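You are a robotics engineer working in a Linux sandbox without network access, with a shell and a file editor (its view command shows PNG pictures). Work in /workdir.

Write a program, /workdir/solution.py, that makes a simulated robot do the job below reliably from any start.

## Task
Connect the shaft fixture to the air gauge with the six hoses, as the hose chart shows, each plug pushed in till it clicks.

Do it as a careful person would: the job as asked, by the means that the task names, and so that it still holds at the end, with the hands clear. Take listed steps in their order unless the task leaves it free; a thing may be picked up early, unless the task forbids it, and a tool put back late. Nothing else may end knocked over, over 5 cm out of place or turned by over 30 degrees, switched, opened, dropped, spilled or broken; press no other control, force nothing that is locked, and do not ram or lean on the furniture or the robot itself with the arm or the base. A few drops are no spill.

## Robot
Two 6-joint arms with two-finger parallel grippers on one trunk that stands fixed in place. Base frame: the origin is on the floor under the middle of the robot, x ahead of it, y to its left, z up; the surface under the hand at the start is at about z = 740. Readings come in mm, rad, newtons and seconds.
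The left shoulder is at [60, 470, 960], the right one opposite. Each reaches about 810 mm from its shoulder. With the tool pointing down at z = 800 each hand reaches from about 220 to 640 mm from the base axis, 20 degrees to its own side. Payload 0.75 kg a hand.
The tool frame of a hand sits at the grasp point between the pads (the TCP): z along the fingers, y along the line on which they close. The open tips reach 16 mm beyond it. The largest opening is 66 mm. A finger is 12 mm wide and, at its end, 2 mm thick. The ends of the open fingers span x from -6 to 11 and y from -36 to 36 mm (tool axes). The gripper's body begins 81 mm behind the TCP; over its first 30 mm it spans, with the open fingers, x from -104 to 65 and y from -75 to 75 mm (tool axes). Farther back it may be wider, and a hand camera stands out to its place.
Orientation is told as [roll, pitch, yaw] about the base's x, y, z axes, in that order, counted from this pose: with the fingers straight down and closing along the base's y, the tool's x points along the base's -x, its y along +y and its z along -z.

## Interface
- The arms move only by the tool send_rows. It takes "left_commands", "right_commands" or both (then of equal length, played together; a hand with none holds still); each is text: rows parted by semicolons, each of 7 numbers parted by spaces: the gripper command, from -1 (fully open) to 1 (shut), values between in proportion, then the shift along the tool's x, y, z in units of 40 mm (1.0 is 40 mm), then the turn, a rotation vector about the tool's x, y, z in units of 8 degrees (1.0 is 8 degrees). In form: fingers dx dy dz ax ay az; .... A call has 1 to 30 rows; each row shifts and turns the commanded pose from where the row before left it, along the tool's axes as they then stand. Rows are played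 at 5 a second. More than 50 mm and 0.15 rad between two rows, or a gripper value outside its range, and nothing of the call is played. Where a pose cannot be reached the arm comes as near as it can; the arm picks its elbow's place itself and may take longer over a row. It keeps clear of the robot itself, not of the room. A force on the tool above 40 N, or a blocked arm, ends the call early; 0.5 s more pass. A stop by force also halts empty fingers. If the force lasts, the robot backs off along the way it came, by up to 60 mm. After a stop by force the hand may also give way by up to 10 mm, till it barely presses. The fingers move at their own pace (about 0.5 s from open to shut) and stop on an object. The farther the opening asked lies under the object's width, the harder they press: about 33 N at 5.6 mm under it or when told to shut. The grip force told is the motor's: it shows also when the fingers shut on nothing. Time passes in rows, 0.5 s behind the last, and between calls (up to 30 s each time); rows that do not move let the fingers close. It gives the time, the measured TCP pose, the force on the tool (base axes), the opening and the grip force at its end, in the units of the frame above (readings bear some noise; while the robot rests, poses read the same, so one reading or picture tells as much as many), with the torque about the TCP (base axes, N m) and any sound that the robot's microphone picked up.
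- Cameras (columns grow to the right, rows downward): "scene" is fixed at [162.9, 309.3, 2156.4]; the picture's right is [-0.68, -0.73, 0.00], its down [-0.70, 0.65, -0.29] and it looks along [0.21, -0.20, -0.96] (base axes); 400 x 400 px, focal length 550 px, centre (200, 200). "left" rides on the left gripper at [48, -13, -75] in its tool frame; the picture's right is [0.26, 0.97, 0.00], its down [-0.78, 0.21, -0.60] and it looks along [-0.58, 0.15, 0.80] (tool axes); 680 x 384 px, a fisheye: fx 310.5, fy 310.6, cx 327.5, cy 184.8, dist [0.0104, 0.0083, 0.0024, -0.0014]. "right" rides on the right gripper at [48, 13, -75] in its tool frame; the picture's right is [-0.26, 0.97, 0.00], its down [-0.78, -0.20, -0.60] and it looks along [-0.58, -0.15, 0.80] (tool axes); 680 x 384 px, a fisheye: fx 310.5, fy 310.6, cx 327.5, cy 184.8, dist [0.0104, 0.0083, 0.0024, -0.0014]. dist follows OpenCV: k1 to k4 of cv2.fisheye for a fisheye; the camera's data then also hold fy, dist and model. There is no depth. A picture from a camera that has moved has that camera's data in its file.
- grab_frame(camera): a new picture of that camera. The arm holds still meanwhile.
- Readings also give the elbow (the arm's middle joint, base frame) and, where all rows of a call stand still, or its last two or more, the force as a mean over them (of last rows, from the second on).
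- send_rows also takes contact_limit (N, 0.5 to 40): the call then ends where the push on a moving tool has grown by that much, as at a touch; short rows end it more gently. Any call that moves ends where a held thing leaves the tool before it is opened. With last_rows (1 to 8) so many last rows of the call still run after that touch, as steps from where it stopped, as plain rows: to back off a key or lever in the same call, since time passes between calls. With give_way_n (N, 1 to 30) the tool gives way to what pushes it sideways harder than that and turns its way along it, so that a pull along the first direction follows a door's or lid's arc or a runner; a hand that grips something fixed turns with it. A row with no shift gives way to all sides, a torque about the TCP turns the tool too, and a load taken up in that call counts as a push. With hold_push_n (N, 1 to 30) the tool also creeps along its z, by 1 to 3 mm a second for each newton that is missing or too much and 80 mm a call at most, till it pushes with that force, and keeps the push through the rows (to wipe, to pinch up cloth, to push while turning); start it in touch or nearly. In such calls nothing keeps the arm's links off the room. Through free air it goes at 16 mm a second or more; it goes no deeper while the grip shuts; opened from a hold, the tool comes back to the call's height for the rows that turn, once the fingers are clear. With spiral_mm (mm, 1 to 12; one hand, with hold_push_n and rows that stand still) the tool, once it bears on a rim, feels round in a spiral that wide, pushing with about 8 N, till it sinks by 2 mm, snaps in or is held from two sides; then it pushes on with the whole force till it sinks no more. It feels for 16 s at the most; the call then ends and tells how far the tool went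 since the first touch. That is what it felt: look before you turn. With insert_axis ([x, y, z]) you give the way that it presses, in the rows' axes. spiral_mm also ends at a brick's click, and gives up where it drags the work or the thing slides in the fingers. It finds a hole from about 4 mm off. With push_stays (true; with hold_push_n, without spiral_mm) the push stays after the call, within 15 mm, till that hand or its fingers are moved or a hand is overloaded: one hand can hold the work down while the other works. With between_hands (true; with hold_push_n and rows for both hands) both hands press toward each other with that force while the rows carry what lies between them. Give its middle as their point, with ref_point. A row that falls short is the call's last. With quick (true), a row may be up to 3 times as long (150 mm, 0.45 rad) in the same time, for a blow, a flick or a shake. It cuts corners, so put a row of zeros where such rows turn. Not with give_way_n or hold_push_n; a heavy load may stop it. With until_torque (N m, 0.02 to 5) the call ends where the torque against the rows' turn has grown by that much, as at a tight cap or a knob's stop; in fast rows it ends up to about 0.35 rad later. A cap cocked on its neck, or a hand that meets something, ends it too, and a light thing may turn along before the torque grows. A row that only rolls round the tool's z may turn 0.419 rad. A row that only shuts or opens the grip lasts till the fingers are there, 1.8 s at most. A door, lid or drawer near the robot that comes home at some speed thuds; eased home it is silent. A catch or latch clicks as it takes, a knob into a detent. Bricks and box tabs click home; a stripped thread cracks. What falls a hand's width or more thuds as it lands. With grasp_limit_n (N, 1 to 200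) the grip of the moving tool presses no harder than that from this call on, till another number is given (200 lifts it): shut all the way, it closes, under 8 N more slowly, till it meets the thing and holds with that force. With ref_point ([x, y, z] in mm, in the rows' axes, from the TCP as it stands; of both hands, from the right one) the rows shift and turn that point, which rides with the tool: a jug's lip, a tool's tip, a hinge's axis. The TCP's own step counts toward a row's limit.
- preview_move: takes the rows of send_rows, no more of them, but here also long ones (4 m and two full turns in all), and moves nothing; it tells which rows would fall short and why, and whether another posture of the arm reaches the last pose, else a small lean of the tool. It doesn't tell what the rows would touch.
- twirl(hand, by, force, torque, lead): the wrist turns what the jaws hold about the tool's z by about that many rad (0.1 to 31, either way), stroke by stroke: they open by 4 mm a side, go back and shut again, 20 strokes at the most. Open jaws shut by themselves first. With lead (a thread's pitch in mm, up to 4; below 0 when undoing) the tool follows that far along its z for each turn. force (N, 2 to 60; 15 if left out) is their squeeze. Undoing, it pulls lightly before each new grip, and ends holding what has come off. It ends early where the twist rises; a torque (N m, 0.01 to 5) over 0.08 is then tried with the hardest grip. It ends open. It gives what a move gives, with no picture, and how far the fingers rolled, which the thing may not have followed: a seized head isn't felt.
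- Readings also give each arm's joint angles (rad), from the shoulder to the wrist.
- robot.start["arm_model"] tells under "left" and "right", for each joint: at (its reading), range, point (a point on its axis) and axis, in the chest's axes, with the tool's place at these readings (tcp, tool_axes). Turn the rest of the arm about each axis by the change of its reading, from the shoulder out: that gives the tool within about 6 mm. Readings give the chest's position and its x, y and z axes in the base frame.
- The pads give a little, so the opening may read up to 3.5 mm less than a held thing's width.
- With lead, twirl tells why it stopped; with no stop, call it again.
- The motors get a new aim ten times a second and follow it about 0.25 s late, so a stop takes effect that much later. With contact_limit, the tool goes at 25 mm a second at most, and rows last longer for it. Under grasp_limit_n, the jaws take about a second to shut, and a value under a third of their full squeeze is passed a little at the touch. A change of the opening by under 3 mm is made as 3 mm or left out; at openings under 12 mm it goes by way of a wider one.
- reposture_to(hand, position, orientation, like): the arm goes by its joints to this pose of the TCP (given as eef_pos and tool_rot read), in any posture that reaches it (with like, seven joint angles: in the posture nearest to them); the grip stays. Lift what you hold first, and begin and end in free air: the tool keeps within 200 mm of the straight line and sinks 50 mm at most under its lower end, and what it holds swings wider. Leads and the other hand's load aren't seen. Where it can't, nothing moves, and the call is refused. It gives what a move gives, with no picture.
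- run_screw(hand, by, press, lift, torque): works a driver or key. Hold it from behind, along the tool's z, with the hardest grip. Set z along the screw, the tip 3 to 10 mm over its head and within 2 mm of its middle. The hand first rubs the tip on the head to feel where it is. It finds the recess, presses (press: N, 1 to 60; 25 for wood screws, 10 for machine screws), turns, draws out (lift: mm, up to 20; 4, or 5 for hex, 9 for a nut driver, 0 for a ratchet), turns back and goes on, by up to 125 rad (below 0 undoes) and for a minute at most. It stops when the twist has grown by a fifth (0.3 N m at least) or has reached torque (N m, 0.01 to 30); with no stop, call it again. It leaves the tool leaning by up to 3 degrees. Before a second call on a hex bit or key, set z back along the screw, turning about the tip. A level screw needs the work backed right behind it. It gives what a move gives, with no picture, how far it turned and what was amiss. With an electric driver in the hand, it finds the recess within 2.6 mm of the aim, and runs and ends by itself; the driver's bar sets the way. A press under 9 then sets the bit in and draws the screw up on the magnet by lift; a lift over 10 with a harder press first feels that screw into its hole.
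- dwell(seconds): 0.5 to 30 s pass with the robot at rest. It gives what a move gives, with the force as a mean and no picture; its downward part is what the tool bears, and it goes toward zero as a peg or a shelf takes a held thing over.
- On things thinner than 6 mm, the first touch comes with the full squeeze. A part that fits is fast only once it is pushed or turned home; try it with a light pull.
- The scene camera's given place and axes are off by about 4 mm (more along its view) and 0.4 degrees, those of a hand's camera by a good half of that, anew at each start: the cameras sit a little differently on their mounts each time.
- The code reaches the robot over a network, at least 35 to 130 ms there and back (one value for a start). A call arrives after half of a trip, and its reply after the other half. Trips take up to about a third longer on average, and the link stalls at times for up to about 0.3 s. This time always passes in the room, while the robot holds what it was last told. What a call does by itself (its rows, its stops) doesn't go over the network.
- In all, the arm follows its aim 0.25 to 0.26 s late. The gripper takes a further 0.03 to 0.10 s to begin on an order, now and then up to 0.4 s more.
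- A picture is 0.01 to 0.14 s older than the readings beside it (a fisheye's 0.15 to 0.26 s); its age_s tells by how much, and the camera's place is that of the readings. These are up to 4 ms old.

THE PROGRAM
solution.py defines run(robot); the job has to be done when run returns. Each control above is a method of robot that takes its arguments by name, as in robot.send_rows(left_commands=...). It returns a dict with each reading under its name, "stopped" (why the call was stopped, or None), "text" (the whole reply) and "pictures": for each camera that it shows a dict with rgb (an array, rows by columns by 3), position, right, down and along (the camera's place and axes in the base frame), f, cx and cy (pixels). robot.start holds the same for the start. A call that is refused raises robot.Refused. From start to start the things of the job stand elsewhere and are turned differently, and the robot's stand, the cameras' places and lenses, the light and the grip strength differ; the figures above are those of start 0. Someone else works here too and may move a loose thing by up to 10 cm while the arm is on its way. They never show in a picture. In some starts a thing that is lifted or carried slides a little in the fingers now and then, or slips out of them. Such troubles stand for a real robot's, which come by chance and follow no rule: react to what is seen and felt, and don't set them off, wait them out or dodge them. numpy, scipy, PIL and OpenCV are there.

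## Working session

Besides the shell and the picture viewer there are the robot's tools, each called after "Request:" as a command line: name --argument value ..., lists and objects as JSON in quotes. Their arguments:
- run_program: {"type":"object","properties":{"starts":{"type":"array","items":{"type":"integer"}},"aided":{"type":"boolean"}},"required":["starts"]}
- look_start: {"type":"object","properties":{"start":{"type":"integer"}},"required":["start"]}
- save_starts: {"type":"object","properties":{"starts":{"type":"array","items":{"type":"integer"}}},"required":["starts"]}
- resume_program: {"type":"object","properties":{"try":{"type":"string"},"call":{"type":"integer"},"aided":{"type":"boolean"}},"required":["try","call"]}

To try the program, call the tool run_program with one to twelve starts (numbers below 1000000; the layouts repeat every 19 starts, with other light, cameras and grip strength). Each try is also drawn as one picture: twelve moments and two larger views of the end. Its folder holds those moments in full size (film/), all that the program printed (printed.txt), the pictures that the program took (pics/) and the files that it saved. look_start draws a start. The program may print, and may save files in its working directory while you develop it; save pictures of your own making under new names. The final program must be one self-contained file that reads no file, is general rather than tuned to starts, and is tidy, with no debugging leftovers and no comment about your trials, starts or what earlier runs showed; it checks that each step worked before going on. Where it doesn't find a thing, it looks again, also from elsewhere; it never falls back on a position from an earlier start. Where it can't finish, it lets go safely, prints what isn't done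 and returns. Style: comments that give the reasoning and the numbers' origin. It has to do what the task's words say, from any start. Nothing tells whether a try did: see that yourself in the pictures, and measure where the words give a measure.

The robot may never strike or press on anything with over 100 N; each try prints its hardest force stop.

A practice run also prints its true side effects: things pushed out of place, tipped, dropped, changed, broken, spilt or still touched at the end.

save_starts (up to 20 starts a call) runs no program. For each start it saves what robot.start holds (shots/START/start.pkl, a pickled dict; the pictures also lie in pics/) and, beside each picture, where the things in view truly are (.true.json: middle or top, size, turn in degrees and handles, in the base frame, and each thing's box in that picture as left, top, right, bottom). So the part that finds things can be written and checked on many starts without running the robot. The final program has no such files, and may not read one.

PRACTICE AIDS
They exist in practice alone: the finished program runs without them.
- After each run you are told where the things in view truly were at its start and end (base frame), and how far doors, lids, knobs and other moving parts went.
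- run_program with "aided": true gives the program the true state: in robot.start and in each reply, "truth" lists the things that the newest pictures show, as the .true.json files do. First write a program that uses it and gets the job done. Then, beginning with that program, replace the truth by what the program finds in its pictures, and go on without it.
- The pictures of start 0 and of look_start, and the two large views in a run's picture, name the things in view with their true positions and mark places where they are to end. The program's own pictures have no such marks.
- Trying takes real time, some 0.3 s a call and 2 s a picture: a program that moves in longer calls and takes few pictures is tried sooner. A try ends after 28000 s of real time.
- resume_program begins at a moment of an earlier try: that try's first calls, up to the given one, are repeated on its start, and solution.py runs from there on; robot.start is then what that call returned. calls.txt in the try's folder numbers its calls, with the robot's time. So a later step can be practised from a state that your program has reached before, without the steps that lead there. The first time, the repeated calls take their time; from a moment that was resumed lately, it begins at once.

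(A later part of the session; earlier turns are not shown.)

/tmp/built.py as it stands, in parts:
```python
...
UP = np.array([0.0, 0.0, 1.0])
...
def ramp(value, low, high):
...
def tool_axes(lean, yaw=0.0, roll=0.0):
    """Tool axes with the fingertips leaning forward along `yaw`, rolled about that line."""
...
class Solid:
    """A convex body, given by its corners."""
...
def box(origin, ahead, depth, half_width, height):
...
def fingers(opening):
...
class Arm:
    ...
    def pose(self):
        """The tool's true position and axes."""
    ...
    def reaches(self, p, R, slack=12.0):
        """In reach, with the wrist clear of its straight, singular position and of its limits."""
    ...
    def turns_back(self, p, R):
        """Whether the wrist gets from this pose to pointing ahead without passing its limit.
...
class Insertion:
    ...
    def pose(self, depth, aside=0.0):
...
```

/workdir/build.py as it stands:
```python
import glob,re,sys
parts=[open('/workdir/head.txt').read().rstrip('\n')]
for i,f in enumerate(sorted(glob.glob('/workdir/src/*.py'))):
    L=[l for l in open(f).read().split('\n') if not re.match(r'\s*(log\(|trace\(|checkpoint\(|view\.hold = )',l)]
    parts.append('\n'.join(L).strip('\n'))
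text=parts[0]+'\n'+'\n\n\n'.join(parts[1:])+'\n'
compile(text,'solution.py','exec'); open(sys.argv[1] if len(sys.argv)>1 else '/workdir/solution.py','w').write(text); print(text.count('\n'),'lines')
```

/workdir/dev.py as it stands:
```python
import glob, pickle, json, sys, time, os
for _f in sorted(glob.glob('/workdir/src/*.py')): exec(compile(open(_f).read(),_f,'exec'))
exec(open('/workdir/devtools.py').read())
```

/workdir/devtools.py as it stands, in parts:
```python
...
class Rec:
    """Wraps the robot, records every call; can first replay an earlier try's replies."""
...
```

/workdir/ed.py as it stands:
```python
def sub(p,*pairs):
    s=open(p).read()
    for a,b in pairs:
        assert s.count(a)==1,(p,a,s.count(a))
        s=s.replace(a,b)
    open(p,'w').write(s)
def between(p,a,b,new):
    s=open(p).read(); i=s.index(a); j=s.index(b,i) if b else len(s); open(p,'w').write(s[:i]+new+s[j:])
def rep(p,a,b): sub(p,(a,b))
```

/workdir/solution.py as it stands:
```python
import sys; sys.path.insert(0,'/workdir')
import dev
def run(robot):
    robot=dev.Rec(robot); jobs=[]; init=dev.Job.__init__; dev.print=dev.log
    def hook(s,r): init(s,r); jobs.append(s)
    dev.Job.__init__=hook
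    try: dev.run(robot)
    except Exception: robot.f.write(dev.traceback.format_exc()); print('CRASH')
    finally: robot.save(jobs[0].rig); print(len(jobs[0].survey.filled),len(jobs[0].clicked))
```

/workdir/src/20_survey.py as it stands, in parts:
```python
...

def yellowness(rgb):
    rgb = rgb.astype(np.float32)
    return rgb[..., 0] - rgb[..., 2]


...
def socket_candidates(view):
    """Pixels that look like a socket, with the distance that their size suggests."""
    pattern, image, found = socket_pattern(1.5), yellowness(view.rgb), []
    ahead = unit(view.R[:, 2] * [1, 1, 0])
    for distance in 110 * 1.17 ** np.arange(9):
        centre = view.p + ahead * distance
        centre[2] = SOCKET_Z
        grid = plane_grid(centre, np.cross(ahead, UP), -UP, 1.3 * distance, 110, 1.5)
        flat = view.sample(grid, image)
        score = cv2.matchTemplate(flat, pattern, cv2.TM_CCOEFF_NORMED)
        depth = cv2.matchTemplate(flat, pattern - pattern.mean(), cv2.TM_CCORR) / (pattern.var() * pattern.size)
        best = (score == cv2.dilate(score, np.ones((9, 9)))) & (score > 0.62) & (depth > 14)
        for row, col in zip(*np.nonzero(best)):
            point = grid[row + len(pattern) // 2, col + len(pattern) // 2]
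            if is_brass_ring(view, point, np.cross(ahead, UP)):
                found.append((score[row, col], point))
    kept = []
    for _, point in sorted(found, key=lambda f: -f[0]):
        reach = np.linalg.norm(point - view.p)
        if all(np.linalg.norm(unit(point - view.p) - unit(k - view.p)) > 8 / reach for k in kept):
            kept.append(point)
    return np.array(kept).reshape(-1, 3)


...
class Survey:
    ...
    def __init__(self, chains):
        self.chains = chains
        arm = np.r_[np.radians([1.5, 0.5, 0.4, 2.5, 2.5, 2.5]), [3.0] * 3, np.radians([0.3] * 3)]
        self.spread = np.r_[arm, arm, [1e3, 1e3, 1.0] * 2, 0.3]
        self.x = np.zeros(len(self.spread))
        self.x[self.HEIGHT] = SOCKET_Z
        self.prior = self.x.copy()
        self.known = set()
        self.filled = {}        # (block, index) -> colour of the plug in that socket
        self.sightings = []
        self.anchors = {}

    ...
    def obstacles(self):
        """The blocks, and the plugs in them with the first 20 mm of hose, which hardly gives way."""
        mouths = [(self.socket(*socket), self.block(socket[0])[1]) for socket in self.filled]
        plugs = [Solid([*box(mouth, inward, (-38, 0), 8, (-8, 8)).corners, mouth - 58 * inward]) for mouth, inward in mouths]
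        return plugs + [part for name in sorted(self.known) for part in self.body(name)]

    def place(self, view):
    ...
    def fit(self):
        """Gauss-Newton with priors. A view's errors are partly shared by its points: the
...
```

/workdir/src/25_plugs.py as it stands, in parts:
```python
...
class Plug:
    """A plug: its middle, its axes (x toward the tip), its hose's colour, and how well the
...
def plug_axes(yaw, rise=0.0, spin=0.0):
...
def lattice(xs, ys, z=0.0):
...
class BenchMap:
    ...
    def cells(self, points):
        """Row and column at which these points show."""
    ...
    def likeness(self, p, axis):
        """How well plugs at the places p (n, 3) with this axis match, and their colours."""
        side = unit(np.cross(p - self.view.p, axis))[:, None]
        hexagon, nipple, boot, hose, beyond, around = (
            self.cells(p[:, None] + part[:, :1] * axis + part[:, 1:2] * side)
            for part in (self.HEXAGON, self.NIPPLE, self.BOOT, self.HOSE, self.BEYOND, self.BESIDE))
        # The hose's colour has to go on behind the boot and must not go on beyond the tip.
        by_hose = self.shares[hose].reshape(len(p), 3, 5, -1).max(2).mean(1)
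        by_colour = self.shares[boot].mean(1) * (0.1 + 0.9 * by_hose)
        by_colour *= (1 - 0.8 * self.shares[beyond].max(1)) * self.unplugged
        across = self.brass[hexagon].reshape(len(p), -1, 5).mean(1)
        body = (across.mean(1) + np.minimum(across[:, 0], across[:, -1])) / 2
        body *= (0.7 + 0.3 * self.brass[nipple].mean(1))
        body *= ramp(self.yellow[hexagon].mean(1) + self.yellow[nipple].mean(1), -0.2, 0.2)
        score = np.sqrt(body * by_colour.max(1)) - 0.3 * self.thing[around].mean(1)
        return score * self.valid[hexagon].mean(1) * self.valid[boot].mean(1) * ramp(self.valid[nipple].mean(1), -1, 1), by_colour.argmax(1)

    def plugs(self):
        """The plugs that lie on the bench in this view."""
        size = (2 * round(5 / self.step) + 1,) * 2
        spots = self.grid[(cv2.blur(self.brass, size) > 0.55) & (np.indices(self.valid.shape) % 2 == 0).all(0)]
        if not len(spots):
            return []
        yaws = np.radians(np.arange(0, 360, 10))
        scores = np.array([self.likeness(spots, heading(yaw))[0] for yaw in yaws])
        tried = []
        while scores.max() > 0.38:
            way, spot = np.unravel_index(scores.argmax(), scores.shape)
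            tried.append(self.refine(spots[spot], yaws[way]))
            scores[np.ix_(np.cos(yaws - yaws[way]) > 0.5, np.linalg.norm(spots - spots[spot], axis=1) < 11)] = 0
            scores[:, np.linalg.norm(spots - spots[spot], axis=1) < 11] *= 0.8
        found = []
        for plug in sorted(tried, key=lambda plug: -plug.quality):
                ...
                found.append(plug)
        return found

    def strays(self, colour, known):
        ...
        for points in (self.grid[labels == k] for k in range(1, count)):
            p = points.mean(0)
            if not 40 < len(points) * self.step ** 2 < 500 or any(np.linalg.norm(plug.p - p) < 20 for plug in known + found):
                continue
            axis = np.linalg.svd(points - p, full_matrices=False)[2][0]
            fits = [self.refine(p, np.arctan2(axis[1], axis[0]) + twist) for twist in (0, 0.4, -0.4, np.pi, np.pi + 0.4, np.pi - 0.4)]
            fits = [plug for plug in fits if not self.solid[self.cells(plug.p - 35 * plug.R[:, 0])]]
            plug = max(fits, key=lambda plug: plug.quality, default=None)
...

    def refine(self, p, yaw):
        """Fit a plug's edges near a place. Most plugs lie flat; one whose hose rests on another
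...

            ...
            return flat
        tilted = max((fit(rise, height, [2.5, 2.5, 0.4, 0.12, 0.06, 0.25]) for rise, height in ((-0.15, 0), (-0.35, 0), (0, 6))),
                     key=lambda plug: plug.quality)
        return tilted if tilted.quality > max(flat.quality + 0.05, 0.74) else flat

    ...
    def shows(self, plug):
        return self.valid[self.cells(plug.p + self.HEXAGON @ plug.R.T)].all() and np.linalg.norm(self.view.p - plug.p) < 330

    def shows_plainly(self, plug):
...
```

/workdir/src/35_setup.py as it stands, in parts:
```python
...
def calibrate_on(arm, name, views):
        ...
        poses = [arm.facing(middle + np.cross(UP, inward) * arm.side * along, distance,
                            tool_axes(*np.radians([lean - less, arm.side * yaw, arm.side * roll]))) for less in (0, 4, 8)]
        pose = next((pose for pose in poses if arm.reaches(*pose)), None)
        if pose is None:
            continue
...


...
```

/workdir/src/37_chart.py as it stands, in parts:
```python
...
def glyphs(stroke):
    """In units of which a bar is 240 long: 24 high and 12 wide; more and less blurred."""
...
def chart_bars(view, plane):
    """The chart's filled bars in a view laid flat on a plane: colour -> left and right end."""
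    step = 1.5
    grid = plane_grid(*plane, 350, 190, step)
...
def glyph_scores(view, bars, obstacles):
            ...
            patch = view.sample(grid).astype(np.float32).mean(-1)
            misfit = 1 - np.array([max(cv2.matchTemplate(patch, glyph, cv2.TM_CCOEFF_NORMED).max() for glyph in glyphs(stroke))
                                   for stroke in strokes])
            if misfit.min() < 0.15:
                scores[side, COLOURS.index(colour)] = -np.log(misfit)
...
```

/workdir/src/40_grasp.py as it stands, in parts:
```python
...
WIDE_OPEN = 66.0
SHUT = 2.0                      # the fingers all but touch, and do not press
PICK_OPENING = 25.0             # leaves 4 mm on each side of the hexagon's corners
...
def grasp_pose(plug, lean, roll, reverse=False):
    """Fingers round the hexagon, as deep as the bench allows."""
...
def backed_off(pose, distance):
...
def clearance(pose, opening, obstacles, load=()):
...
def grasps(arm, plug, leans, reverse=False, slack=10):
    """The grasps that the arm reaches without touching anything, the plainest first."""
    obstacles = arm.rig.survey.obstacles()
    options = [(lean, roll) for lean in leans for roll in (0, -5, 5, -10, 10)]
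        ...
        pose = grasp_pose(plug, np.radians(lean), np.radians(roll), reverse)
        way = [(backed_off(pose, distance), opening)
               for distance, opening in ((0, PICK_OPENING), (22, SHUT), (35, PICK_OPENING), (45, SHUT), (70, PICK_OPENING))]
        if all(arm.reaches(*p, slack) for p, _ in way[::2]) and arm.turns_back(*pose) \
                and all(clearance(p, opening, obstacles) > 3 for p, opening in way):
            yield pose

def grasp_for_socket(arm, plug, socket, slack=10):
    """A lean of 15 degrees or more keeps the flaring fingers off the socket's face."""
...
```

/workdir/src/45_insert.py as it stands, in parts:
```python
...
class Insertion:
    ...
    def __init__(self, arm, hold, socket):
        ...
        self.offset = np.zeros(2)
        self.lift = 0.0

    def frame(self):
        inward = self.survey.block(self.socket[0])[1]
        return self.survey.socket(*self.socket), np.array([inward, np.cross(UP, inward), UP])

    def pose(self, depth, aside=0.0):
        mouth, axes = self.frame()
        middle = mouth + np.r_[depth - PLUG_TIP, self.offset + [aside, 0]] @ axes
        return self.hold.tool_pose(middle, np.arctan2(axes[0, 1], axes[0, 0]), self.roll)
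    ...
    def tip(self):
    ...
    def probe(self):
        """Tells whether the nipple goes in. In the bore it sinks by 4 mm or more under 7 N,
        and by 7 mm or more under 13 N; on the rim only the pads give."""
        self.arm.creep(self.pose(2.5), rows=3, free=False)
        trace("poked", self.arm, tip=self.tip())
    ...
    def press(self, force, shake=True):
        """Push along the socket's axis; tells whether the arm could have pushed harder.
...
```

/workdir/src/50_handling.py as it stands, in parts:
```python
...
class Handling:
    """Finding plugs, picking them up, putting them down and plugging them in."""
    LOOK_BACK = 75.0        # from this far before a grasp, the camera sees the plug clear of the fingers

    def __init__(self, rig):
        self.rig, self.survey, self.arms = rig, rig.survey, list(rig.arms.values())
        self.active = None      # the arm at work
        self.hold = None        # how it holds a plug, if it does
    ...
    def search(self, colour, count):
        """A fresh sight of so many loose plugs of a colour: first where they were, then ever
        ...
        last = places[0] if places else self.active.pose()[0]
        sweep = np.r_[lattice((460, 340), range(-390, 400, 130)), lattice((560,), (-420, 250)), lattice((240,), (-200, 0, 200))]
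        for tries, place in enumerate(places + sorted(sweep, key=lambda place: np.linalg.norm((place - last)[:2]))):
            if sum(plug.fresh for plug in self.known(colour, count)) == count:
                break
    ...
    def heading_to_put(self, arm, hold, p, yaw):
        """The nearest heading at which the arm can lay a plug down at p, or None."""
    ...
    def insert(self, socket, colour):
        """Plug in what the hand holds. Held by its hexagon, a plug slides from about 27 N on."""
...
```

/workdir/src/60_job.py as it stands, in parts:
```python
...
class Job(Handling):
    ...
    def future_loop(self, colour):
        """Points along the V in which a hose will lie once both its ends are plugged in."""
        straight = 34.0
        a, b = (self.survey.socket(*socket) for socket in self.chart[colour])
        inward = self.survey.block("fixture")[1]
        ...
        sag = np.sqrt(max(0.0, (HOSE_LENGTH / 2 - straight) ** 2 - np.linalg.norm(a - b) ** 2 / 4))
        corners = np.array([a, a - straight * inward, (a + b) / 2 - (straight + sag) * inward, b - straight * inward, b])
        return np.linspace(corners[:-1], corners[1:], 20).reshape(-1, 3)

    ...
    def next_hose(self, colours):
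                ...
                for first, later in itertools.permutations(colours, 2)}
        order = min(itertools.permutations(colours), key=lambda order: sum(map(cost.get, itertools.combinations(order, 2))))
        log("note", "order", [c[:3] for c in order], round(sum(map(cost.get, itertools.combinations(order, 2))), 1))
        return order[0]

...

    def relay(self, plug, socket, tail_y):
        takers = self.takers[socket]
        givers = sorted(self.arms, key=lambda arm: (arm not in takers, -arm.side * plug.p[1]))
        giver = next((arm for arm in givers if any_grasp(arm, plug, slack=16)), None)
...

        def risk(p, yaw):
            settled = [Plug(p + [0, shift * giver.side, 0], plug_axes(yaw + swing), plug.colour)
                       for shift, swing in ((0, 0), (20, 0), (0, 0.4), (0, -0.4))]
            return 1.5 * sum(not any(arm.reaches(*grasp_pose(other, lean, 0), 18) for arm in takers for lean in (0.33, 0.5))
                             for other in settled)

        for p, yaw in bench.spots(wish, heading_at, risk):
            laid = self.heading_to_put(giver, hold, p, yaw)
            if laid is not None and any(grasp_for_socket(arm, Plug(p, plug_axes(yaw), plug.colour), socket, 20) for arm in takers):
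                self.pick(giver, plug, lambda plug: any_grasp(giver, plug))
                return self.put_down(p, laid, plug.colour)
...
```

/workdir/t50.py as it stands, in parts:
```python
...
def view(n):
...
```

```bash
cd /workdir && python - <<'EOF'
from ed import *
rep('src/20_survey.py','''        plugs = [Solid([*box(mouth, inward, (-38, 0), 8, (-8, 8)).corners, mouth - 58 * inward]) for mouth, inward in mouths]
''','''        plugs = [Solid([*box(mouth, inward, (-38, 0), 8, (-8, 8)).corners, mouth - 58 * inward])
                 for mouth, inward in mouths]
''')
rep('src/20_survey.py','''def yellowness(rgb):
''','''def yellowness(rgb):
    """Red less blue: high on brass, about 0 on both blocks' faces and in the holes."""
''')
rep('src/20_survey.py','''    """Pixels that look like a socket, with the distance that their size suggests."""
''','''    """Points that look like a socket, at the distance that their size suggests. The picture is
    laid flat on upright planes from 110 to 390 mm away; on the right one the pattern fits."""
''')
rep('src/20_survey.py','''        self.chains = chains
        arm = np.r_''','''        self.chains = chains
        # How far each number may be off. The robot's description gives 2 to 6 degrees for the tool,
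        # which the light wrist joints account for the most, and some mm and 0.3 degrees for a camera.
        arm = np.r_''')
sub('src/25_plugs.py',('''        return score * self.valid[hexagon].mean(1) * self.valid[boot].mean(1) * ramp(self.valid[nipple].mean(1), -1, 1), by_colour.argmax(1)
''','''        seen = self.valid[hexagon].mean(1) * self.valid[boot].mean(1) * ramp(self.valid[nipple].mean(1), -1, 1)
        return score * seen, by_colour.argmax(1)
'''),
('''            p = points.mean(0)
            if not 40 < len(points) * self.step ** 2 < 500 or any(np.linalg.norm(plug.p - p) < 20 for plug in known + found):
                continue
''','''            p, area = points.mean(0), len(points) * self.step ** 2      # a whole hexagon covers 340 square mm
            if not 40 < area < 500 or any(np.linalg.norm(plug.p - p) < 20 for plug in known + found):
                continue
'''),
('''            fits = [self.refine(p, np.arctan2(axis[1], axis[0]) + twist) for twist in (0, 0.4, -0.4, np.pi, np.pi + 0.4, np.pi - 0.4)]
''','''            fits = [self.refine(p, np.arctan2(axis[1], axis[0]) + flip + twist)
                    for flip in (0, np.pi) for twist in (0, 0.4, -0.4)]
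'''),
('''        tilted = max((fit(rise, height, [2.5, 2.5, 0.4, 0.12, 0.06, 0.25]) for rise, height in ((-0.15, 0), (-0.35, 0), (0, 6))),
                     key=lambda plug: plug.quality)
''','''        tilted = max((fit(rise, height, [2.5, 2.5, 0.4, 0.12, 0.06, 0.25])
                      for rise, height in ((-0.15, 0), (-0.35, 0), (0, 6))), key=lambda plug: plug.quality)
'''),
('''        return self.valid[self.cells(plug.p + self.HEXAGON @ plug.R.T)].all() and np.linalg.norm(self.view.p - plug.p) < 330
''','''        """Uncovered, and near enough for the hexagon to be 13 pixels wide."""
        near = np.linalg.norm(self.view.p - plug.p) < 330
        return near and self.valid[self.cells(plug.p + self.HEXAGON @ plug.R.T)].all()
'''),
('''        """The plugs that lie on the bench in this view."""
''','''        """The plugs that lie on the bench in this view: colours suggest them, edges bear them out.
        A plug in the open has a quality of 0.8 or more; bits of hose and shadow stay under 0.7."""
'''))
rep('src/35_setup.py','''                            tool_axes(*np.radians([lean - less, arm.side * yaw, arm.side * roll]))) for less in (0, 4, 8)]
''','''                            tool_axes(*np.radians([lean - less, arm.side * yaw, arm.side * roll])))
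                 for less in (0, 4, 8)]
''')
rep('src/37_chart.py','''            misfit = 1 - np.array([max(cv2.matchTemplate(patch, glyph, cv2.TM_CCOEFF_NORMED).max() for glyph in glyphs(stroke))
                                   for stroke in strokes])
''','''            misfit = 1 - np.max([[cv2.matchTemplate(patch, glyph, cv2.TM_CCOEFF_NORMED).max()
                                  for glyph in glyphs(stroke)] for stroke in strokes], axis=1)
''')
rep('src/37_chart.py','''    """The chart's filled bars in a view laid flat on a plane: colour -> left and right end."""
''','''    """The chart's filled bars, each about 250 by 26 mm, in a view laid flat on its plane:
    colour -> left and right end."""
''')
sub('src/40_grasp.py',('''        way = [(backed_off(pose, distance), opening)
               for distance, opening in ((0, PICK_OPENING), (22, SHUT), (35, PICK_OPENING), (45, SHUT), (70, PICK_OPENING))]
        if all(arm.reaches(*p, slack) for p, _ in way[::2]) and arm.turns_back(*pose) \\
                and all(clearance(p, opening, obstacles) > 3 for p, opening in way):
''','''        way = [(backed_off(pose, distance), PICK_OPENING) for distance in (0, 35, 70)]
        shut = [(backed_off(pose, distance), SHUT) for distance in (22, 45)]
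        if all(arm.reaches(*p, slack) for p, _ in way) and arm.turns_back(*pose) \\
                and all(clearance(p, opening, obstacles) > 3 for p, opening in way + shut):
'''),
('''    """The grasps that the arm reaches without touching anything, the plainest first."""
''','''    """The grasps that the arm reaches without touching anything, the plainest first. The
    fingers come down shut, and have to be able to leave open."""
'''))
sub('src/50_handling.py',('''        sweep = np.r_[lattice((460, 340), range(-390, 400, 130)), lattice((560,), (-420, 250)), lattice((240,), (-200, 0, 200))]
        for tries, place in enumerate(places + sorted(sweep, key=lambda place: np.linalg.norm((place - last)[:2]))):
''','''        places += sorted(self.SEARCH_PLACES, key=lambda place: np.linalg.norm((place - last)[:2]))
        for tries, place in enumerate(places):
'''),
('''    LOOK_BACK = 75.0        # from this far before a grasp, the camera sees the plug clear of the fingers
''','''    LOOK_BACK = 75.0        # from this far before a grasp, the camera sees the plug clear of the fingers
    # All of the bench that the arms reach; a look covers some 130 mm of it between the fingers.
    SEARCH_PLACES = np.r_[lattice((460, 340), range(-390, 400, 130)), lattice((560,), (-420, 250)),
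                          lattice((240,), (-200, 0, 200))]
'''),
('''            if all(arm.reaches(*pose) for pose in (pose, backed_off(pose, self.LOOK_BACK))) and arm.turns_back(*pose) \\
                    and all(clearance((pose[0] + rise * UP, pose[1]), WIDE_OPEN, obstacles, load) > 9 for rise in (0, 20, 38)):
''','''            way_down = [(pose[0] + rise * UP, pose[1]) for rise in (0, 20, 38)]
            if arm.reaches(*pose) and arm.reaches(*backed_off(pose, self.LOOK_BACK)) and arm.turns_back(*pose) \\
                    and all(clearance(step, WIDE_OPEN, obstacles, load) > 9 for step in way_down):
'''))
sub('src/60_job.py',('''        corners = np.array([a, a - straight * inward, (a + b) / 2 - (straight + sag) * inward, b - straight * inward, b])
''','''        corners = np.array([a, a, (a + b) / 2, b, b]) - np.outer([0, straight, straight + sag, straight, 0], inward)
'''),
('''        straight = 34.0
''','''        straight = 34.0     # so far a hose keeps the direction of its plug, whose boot ends 36 mm out
'''),
('''        order = min(itertools.permutations(colours), key=lambda order: sum(map(cost.get, itertools.combinations(order, 2))))
''','''        order = min(itertools.permutations(colours),
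                    key=lambda order: sum(map(cost.get, itertools.combinations(order, 2))))
'''),
('''            return 1.5 * sum(not any(arm.reaches(*grasp_pose(other, lean, 0), 18) for arm in takers for lean in (0.33, 0.5))
                             for other in settled)
''','''            return 1.5 * sum(not any(arm.reaches(*grasp_pose(other, lean, 0), 18)
                                     for arm in takers for lean in (0.33, 0.5)) for other in settled)
'''),
('''            laid = self.heading_to_put(giver, hold, p, yaw)
            if laid is not None and any(grasp_for_socket(arm, Plug(p, plug_axes(yaw), plug.colour), socket, 20) for arm in takers):
''','''            laid, lying = self.heading_to_put(giver, hold, p, yaw), Plug(p, plug_axes(yaw), plug.colour)
            if laid is not None and any(grasp_for_socket(arm, lying, socket, 20) for arm in takers):
'''),
('''    def relay(self, plug, socket, tail_y):
''','''    def relay(self, plug, socket, tail_y):
        """Lay a plug where an arm for its socket can take it; its hose's other end lies at tail_y."""
'''),
('''        def risk(p, yaw):
''','''        def risk(p, yaw):
            """That the plug settles where no taker reaches it."""
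'''))
EOF
sed -n '/    def advance/,/    def relay/p' src/60_job.py; sed -n '/    def insert/,/    def seat/p' src/50_handling.py; python build.py /tmp/built.py; awk 'length>120{print length": "$0}' /tmp/built.py; grep -niE 'start [0-9]|trial|\brun [0-9]|earlier run|debug|\btodo:|open\(' /tmp/built.py; cd /tmp/sm && python /workdir/t49.py 029_start44 2>&1 | tail -3; cat out.txt | grep -E 'chart|DIFFER'
```

```text
    def advance(self, colour, stuck):
        """Plug in one end of a hose, or else lay it where the arm for its socket can take it."""
        plugs = self.search(colour, len(self.empty(colour)))
        if not plugs:
            raise Setback(f"no {colour} plug is in sight")
        plug, socket = self.next_end(colour, plugs)
        log("note", label(socket), plug.p[:2].round().astype(int).tolist(), round(np.degrees(plug.yaw)))
        if stuck:
            return self.tug(plug)
        for arm in self.takers[socket]:
            if grasp_for_socket(arm, plug, socket, slack=16):
                self.pick(arm, plug, lambda plug: grasp_for_socket(arm, plug, socket))
                return self.insert(socket, colour)
        others = [other.p for other in plugs if other is not plug]
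        others += [self.survey.socket(*other) for other in self.chart[colour] if other in self.survey.filled]
        self.relay(plug, socket, others[0][1] if others else plug.p[1])

    def relay(self, plug, socket, tail_y):
    def insert(self, socket, colour):
        """Plug in what the hand holds. Held by its hexagon, a plug slides from about 27 N on."""
        way = Insertion(self.active, self.hold, socket)
        self.travel(way.standoff(), rest=3)
        self.haunts[colour] = self.survey.socket(*socket) - [70, 0, 0]
        clicks = self.rig.clicks
        if not is_near(self.active.pose(), way.standoff(), 20, 10):
            raise Setback(f"the {colour} plug is held back by a hose")
        try:
            seen = way.inspect()
            log("colour", seen, colour)
            if seen != colour and (self.doubts.count(socket) < 3 or self.origin[0].likeness < 0.45):
                self.doubts.append(socket)
                raise Setback(f"the plug in the hand does not look {colour}")
            way.enter()
            way.push_home((17, 20, 23, 25, 27, 29), slide=3.5)
        except Setback as trouble:
            if self.has_plug() and way.tip()[0] < 5:
                self.hold = way.hold
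                way.withdraw()
                raise
            print(f"Setback at socket {label(socket)}: {trouble}.")
        self.survey.filled[socket] = colour
        if self.rig.clicks > clicks:
            self.clicked.add(socket)
        trace("done" if socket in self.clicked else "NOCLICK", self.active, socket=label(socket))
        self.let_go(PICK_OPENING)

    def seat(self, arm, socket, depth):
2216 lines
281:    `spread` tells how far each number of x may be off. Many trial values are scored at once,
2189:                if not todo:
    print(run,[a.blocks for a in job.arms],list(S.anchors),{label(s):''.join(a.hand[0] for a in job.takers(s)) for s in itertools.product(S.BLOCK,range(6))}); print(misses(S))
                                                                                                ~~~~~~~~~~^^^
TypeError: 'dict' object is not callable
[64] note chart [0, 1, 2, 3, 4, 5] [1, 0, 3, 2, 5, 4] 1.34 1.23 5
```

```bash
cd /workdir && sed -i 's/job.takers(s))/job.takers.get(s,[]))/' t49.py; sed -i 's/Many trial values are scored at once/Many candidates are scored at once/' src/15_shapes.py; for x in "53 500 530" "48 312 345"; do set -- $x; d=runs/029_start$1; echo == $1; awk -F'[][]' -v a=$2 -v b=$3 '$2>=a && $2<=b' $d/out.txt | grep -vE 'scan|above' | cut -c1-130; done
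```

```text
== 53
[505] down r t=895 err=[-2.6  1.6  2.4] F=[-4.7, -6.4, 7.4] w=25.0 
[507] pressed r t=899 err=[-3.4  2.5  0.6] F=[-4.8, -4.8, 2.5] w=25.2 
[508] shut r t=901 err=[-2.3  1.7  0.8] F=[-2.7, -4.3, 2.3] w=14.5 
[511] wide r t=907 strength=0.54 x=[3.  0.  1.5] angles=[-0.2  0.1 28.5] F=[0.3, 0.3, 2.7] w=12.8 
[511] hold r t=907 x=[3.  0.  1.5] angles=[-0.2  0.1 28.5] strength=0.56 F=[0.3, 0.3, 2.7] w=12.8 
[511] inspect r t=907 tip=[-21.2   8.1   4.8] F=[0.3, 0.3, 2.7] w=12.8 
[511] colour yellow yellow
[515] lined r t=913 tip=[-2.8  1.  -0.7] off=[0. 0.] F=[-7.4, -1.9, 2.6] w=12.8 
[516] poked r t=914 tip=[ 2.7 -0.8  0.3] F=[-7.2, -1.8, 2.8] w=12.8 
[517] push r t=917 F=4 side=0.0 lift=-0.4 tip=[ 6.  -3.1  0.8] F=[1.3, 2.4, -1.3] w=12.8 
[518] push r t=920 F=7 side=0.0 lift=-0.8 tip=[ 6.  -3.3 -0.4] F=[-12.0, -2.7, 1.7] w=12.8 
[519] push r t=923 F=10 side=0.0 lift=-0.8 tip=[ 6.7 -3.3 -1.7] F=[-13.0, 0.0, -0.8] w=12.8 
[520] push r t=926 F=13 side=0.0 lift=-0.1 tip=[ 7.  -3.3 -1.7] F=[-14.4, 0.6, -1.7] w=12.8 
[521] push r t=929 F=17 side=0.0 lift=-0.3 tip=[ 7.9 -4.1 -1.4] F=[-15.1, 0.8, -1.8] w=12.8 
[522] push r t=932 F=20 side=0.0 lift=-0.6 tip=[ 8.7 -4.1 -1.8] F=[-19.0, -0.3, -2.4] w=12.8 
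[523] push r t=935 F=23 side=0.0 lift=-0.4 tip=[ 23.4 -16.2   5.3] F=[-14.3, 0.4, -3.5] w=12.8 
[524] push r t=936 F=0 side=0.0 lift=0.0 tip=[23.2 -5.7  3.5] F=[-7.9, -3.9, 2.6] w=12.8 
[524] NOCLICK r t=936 socket=4 F=[-7.9, -3.9, 2.6] w=12.8 
[529] Setback: socket 4 is empty.
[529] ===== yellow
== 48
[315] lined r t=552 tip=[-8.2  5.1 -0.1] off=[0. 0.] F=[-11.2, -7.4, -0.4] w=14.5 
[319] lined r t=557 tip=[-5.3  1.2 -0.2] off=[0. 0.] F=[-12.1, -6.2, 0.1] w=14.5 
[320] poked r t=559 tip=[-0.9  0.9 -0.2] F=[-12.8, -6.7, 1.6] w=14.5 
[321] push r t=562 F=4 side=0.0 lift=-0.4 tip=[ 0.5 -2.3 -2.7] F=[-6.2, 0.2, -2.2] w=14.5 
[322] push r t=565 F=7 side=0.0 lift=-0.8 tip=[ 0.6 -2.1 -3. ] F=[-5.7, 5.3, -1.1] w=14.5 
[324] hold r t=567 x=[-0.4  0.2  0.6] angles=[-0.   0.5 -5.4] strength=0.73 F=[8.6, 8.6, -2.6] w=14.5 
[324] inspect r t=567 tip=[-21.1  -2.9  -6.1] F=[8.6, 8.6, -2.6] w=14.5 
[328] lined r t=573 tip=[-4.  -0.7  1. ] off=[-1.  0.] F=[-11.9, -8.0, 2.2] w=14.5 
[329] poked r t=574 tip=[1.  0.5 0.1] F=[-14.2, -9.2, 1.8] w=14.5 
[330] push r t=577 F=4 side=0.0 lift=-0.4 tip=[ 3.4 -0.2  0.3] F=[-9.5, -1.5, -2.0] w=14.2 
[331] push r t=580 F=7 side=0.0 lift=-0.8 tip=[ 7.2 -0.5  1.4] F=[-3.1, 6.9, 1.2] w=12.8 
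[332] push r t=583 F=10 side=0.0 lift=-2.2 tip=[ 8.3 -0.4  1.8] F=[-10.4, 4.0, -0.8] w=12.8 
[333] push r t=586 F=13 side=0.0 lift=-3.0 tip=[ 9.2 -0.3  1.2] F=[-12.4, 3.4, 4.1] w=12.8 
[335] Setback at socket E: stopped in row 7 (right hand): the arm was blocked; the commanded pose is now the measured one.
[335] NOCLICK r t=589 socket=E F=[3.3, 4.9, -3.7] w=12.8 
[340] depth r t=595 socket=E depth=8.1 strength=0.74 F=[-11.3, -11.6, -1.1] w=65.5 
```

```bash
cd /workdir && cat > t68.py <<'EOF'
import glob,re,sys,numpy as np
rows=[]
for d in sorted(glob.glob(f'/workdir/runs/{sys.argv[1]}*')):
    if d.endswith('028_start35'): continue
    L=open(d+'/out.txt').read().split('\n')
    for i,l in enumerate(L):
        if ' poked ' not in l: continue
        T={}; j=i+1
        while j<len(L) and ' push ' in L[j]:
            T[int(re.search(r' F=(\d+)',L[j])[1])]=np.array(re.search(r'tip=\[(.*?)\]',L[j])[1].split(),float); j+=1
        if 13 not in T or T[13][0]<5.5: continue
        s=float(re.search(r'strength=(\S+)',[x for x in L[:i] if ' hold ' in x][-1])[1])
        out='done' if ' done ' in L[j] else 'empty' if any('is empty' in x for x in L[j:j+3]) else 'noclick'
        top=T[max(T)]
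        rows.append((d[-11:],l.split()[0],out,s,T[4][0],T[13][0],round(T[13][0]-T[4][0],1),np.linalg.norm(T[13][1:]).round(1),np.linalg.norm((top-T[13])[1:]).round(1),np.linalg.norm(top[1:]).round(1),top[0]))
print(len(rows)); A=np.array([r[3:] for r in rows if r[2]=='done'])
print('strength d4 d13 adv aside shift aside_end d_end'); print(np.percentile(A,[0,2,10,50,90,98,100],axis=0).round(1))
for r in rows:
    if r[2]!='done' or r[6]<2 or r[7]>2.6 or r[9]>3.5: print(*r)
EOF
python t68.py '02[689]'
```

```text
255
strength d4 d13 adv aside shift aside_end d_end
[[ 0.6 -0.3  6.5  3.4  0.1  0.   0.  12.9]
 [ 0.6  2.   7.3  4.2  0.3  0.1  0.3 13.3]
 [ 0.7  2.6  7.9  4.7  0.5  0.2  0.5 13.8]
 [ 0.7  3.4  8.9  5.5  1.1  0.6  1.  15. ]
 [ 0.8  4.2  9.8  6.4  1.7  1.4  1.9 17. ]
 [ 0.8  5.1 10.6  7.1  1.9  1.9  2.6 18.7]
 [ 0.8  6.  11.2  9.4  2.6  3.1  3.  20.7]]
028_start36 [501] noclick 0.67 4.0 7.9 3.9 1.8 0.3 1.5 15.1
028_start41 [301] noclick 0.64 2.9 7.5 4.6 2.1 0.5 1.7 15.1
028_start47 [115] noclick 0.72 3.0 9.5 6.5 1.4 1.1 0.7 13.9
028_start47 [532] noclick 0.64 2.6 7.8 5.2 1.3 1.4 0.4 14.2
028_start52 [360] noclick 0.73 3.0 8.0 5.0 1.7 1.1 1.7 13.9
029_start35 [563] noclick 0.72 3.3 7.7 4.4 1.6 0.6 1.2 14.3
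029_start38 [492] noclick 0.67 3.1 9.5 6.4 1.5 1.0 1.7 13.2
029_start48 [329] noclick 0.73 3.4 9.2 5.8 1.2 0.0 1.2 9.2
029_start48 [394] noclick 0.69 1.9 7.1 5.2 1.4 1.0 0.4 12.8
029_start48 [727] noclick 0.72 3.7 9.6 5.9 0.6 0.3 0.7 13.9
029_start50 [270] noclick 0.62 3.6 9.5 5.9 1.2 0.4 0.9 16.1
029_start51 [355] noclick 0.71 3.1 8.8 5.7 1.3 1.0 0.8 12.7
029_start51 [506] noclick 0.64 2.2 7.5 5.3 0.5 1.2 1.7 15.6
029_start53 [400] noclick 0.73 2.9 7.7 4.8 1.6 1.0 1.2 13.7
029_start53 [516] empty 0.56 6.0 7.0 1.0 3.7 14.7 17.0 23.4
029_start53 [648] noclick 0.75 4.3 8.3 4.0 0.5 1.1 1.3 11.3
```

```bash
cd /workdir && python - <<'EOF'
from ed import *
rep('src/45_insert.py','''        """Tells whether the nipple goes in. In the bore it sinks by 4 mm or more under 7 N,
        and by 7 mm or more under 13 N; on the rim only the pads give."""
''','''        """Tells whether the nipple goes in. In the bore it sinks by 4 mm or more under 7 N, and
        on to about 9 mm under 13 N; on the rim only the pads give, by a millimetre or so. The
        second test holds even where the plug's place in the fingers was misjudged."""
''')
rep('src/45_insert.py','''        self.lift = 0.0
        for force, least in ((4, -9), (7, 2.8), (10, 4.0), (13, 5.5)):
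            self.press(force)
            if self.tip()[0] < least:
                return False
        return True
''','''        self.lift = 0.0
        self.press(4)
        first = self.tip()[0]
        for force, least in ((7, 2.8), (10, 4.0), (13, 5.5)):
            self.press(force)
            if self.tip()[0] < least:
                return False
        return self.tip()[0] > min(first + 2.2, 9.0)
''')
EOF
python build.py && cat > /tmp/sm/sm2.py <<'EOF'
# replay a recorded try through the built file as far as the calls agree
import sys,os,importlib.util; sys.path.insert(0,'/workdir'); os.chdir('/tmp/sm')
import dev
spec=importlib.util.spec_from_file_location('sol','/workdir/solution.py'); sol=importlib.util.module_from_spec(spec); spec.loader.exec_module(sol)
robot=dev.Rec(None,sys.argv[1])
try: sol.run(robot)
except SystemExit as e: print(e)
print(len(robot.calls),'of',len(robot.old))
EOF
time python /tmp/sm/sm2.py 029_start40; cat /tmp/sm/out.txt; python lint.py solution.py | tail -2
```

```text
2219 lines
Done: all twelve plugs have clicked in.
588 of 588
unused globals set()
unused members [] set()
real	0m55.005s
user	1m17.920s
sys	0m0.812s
```

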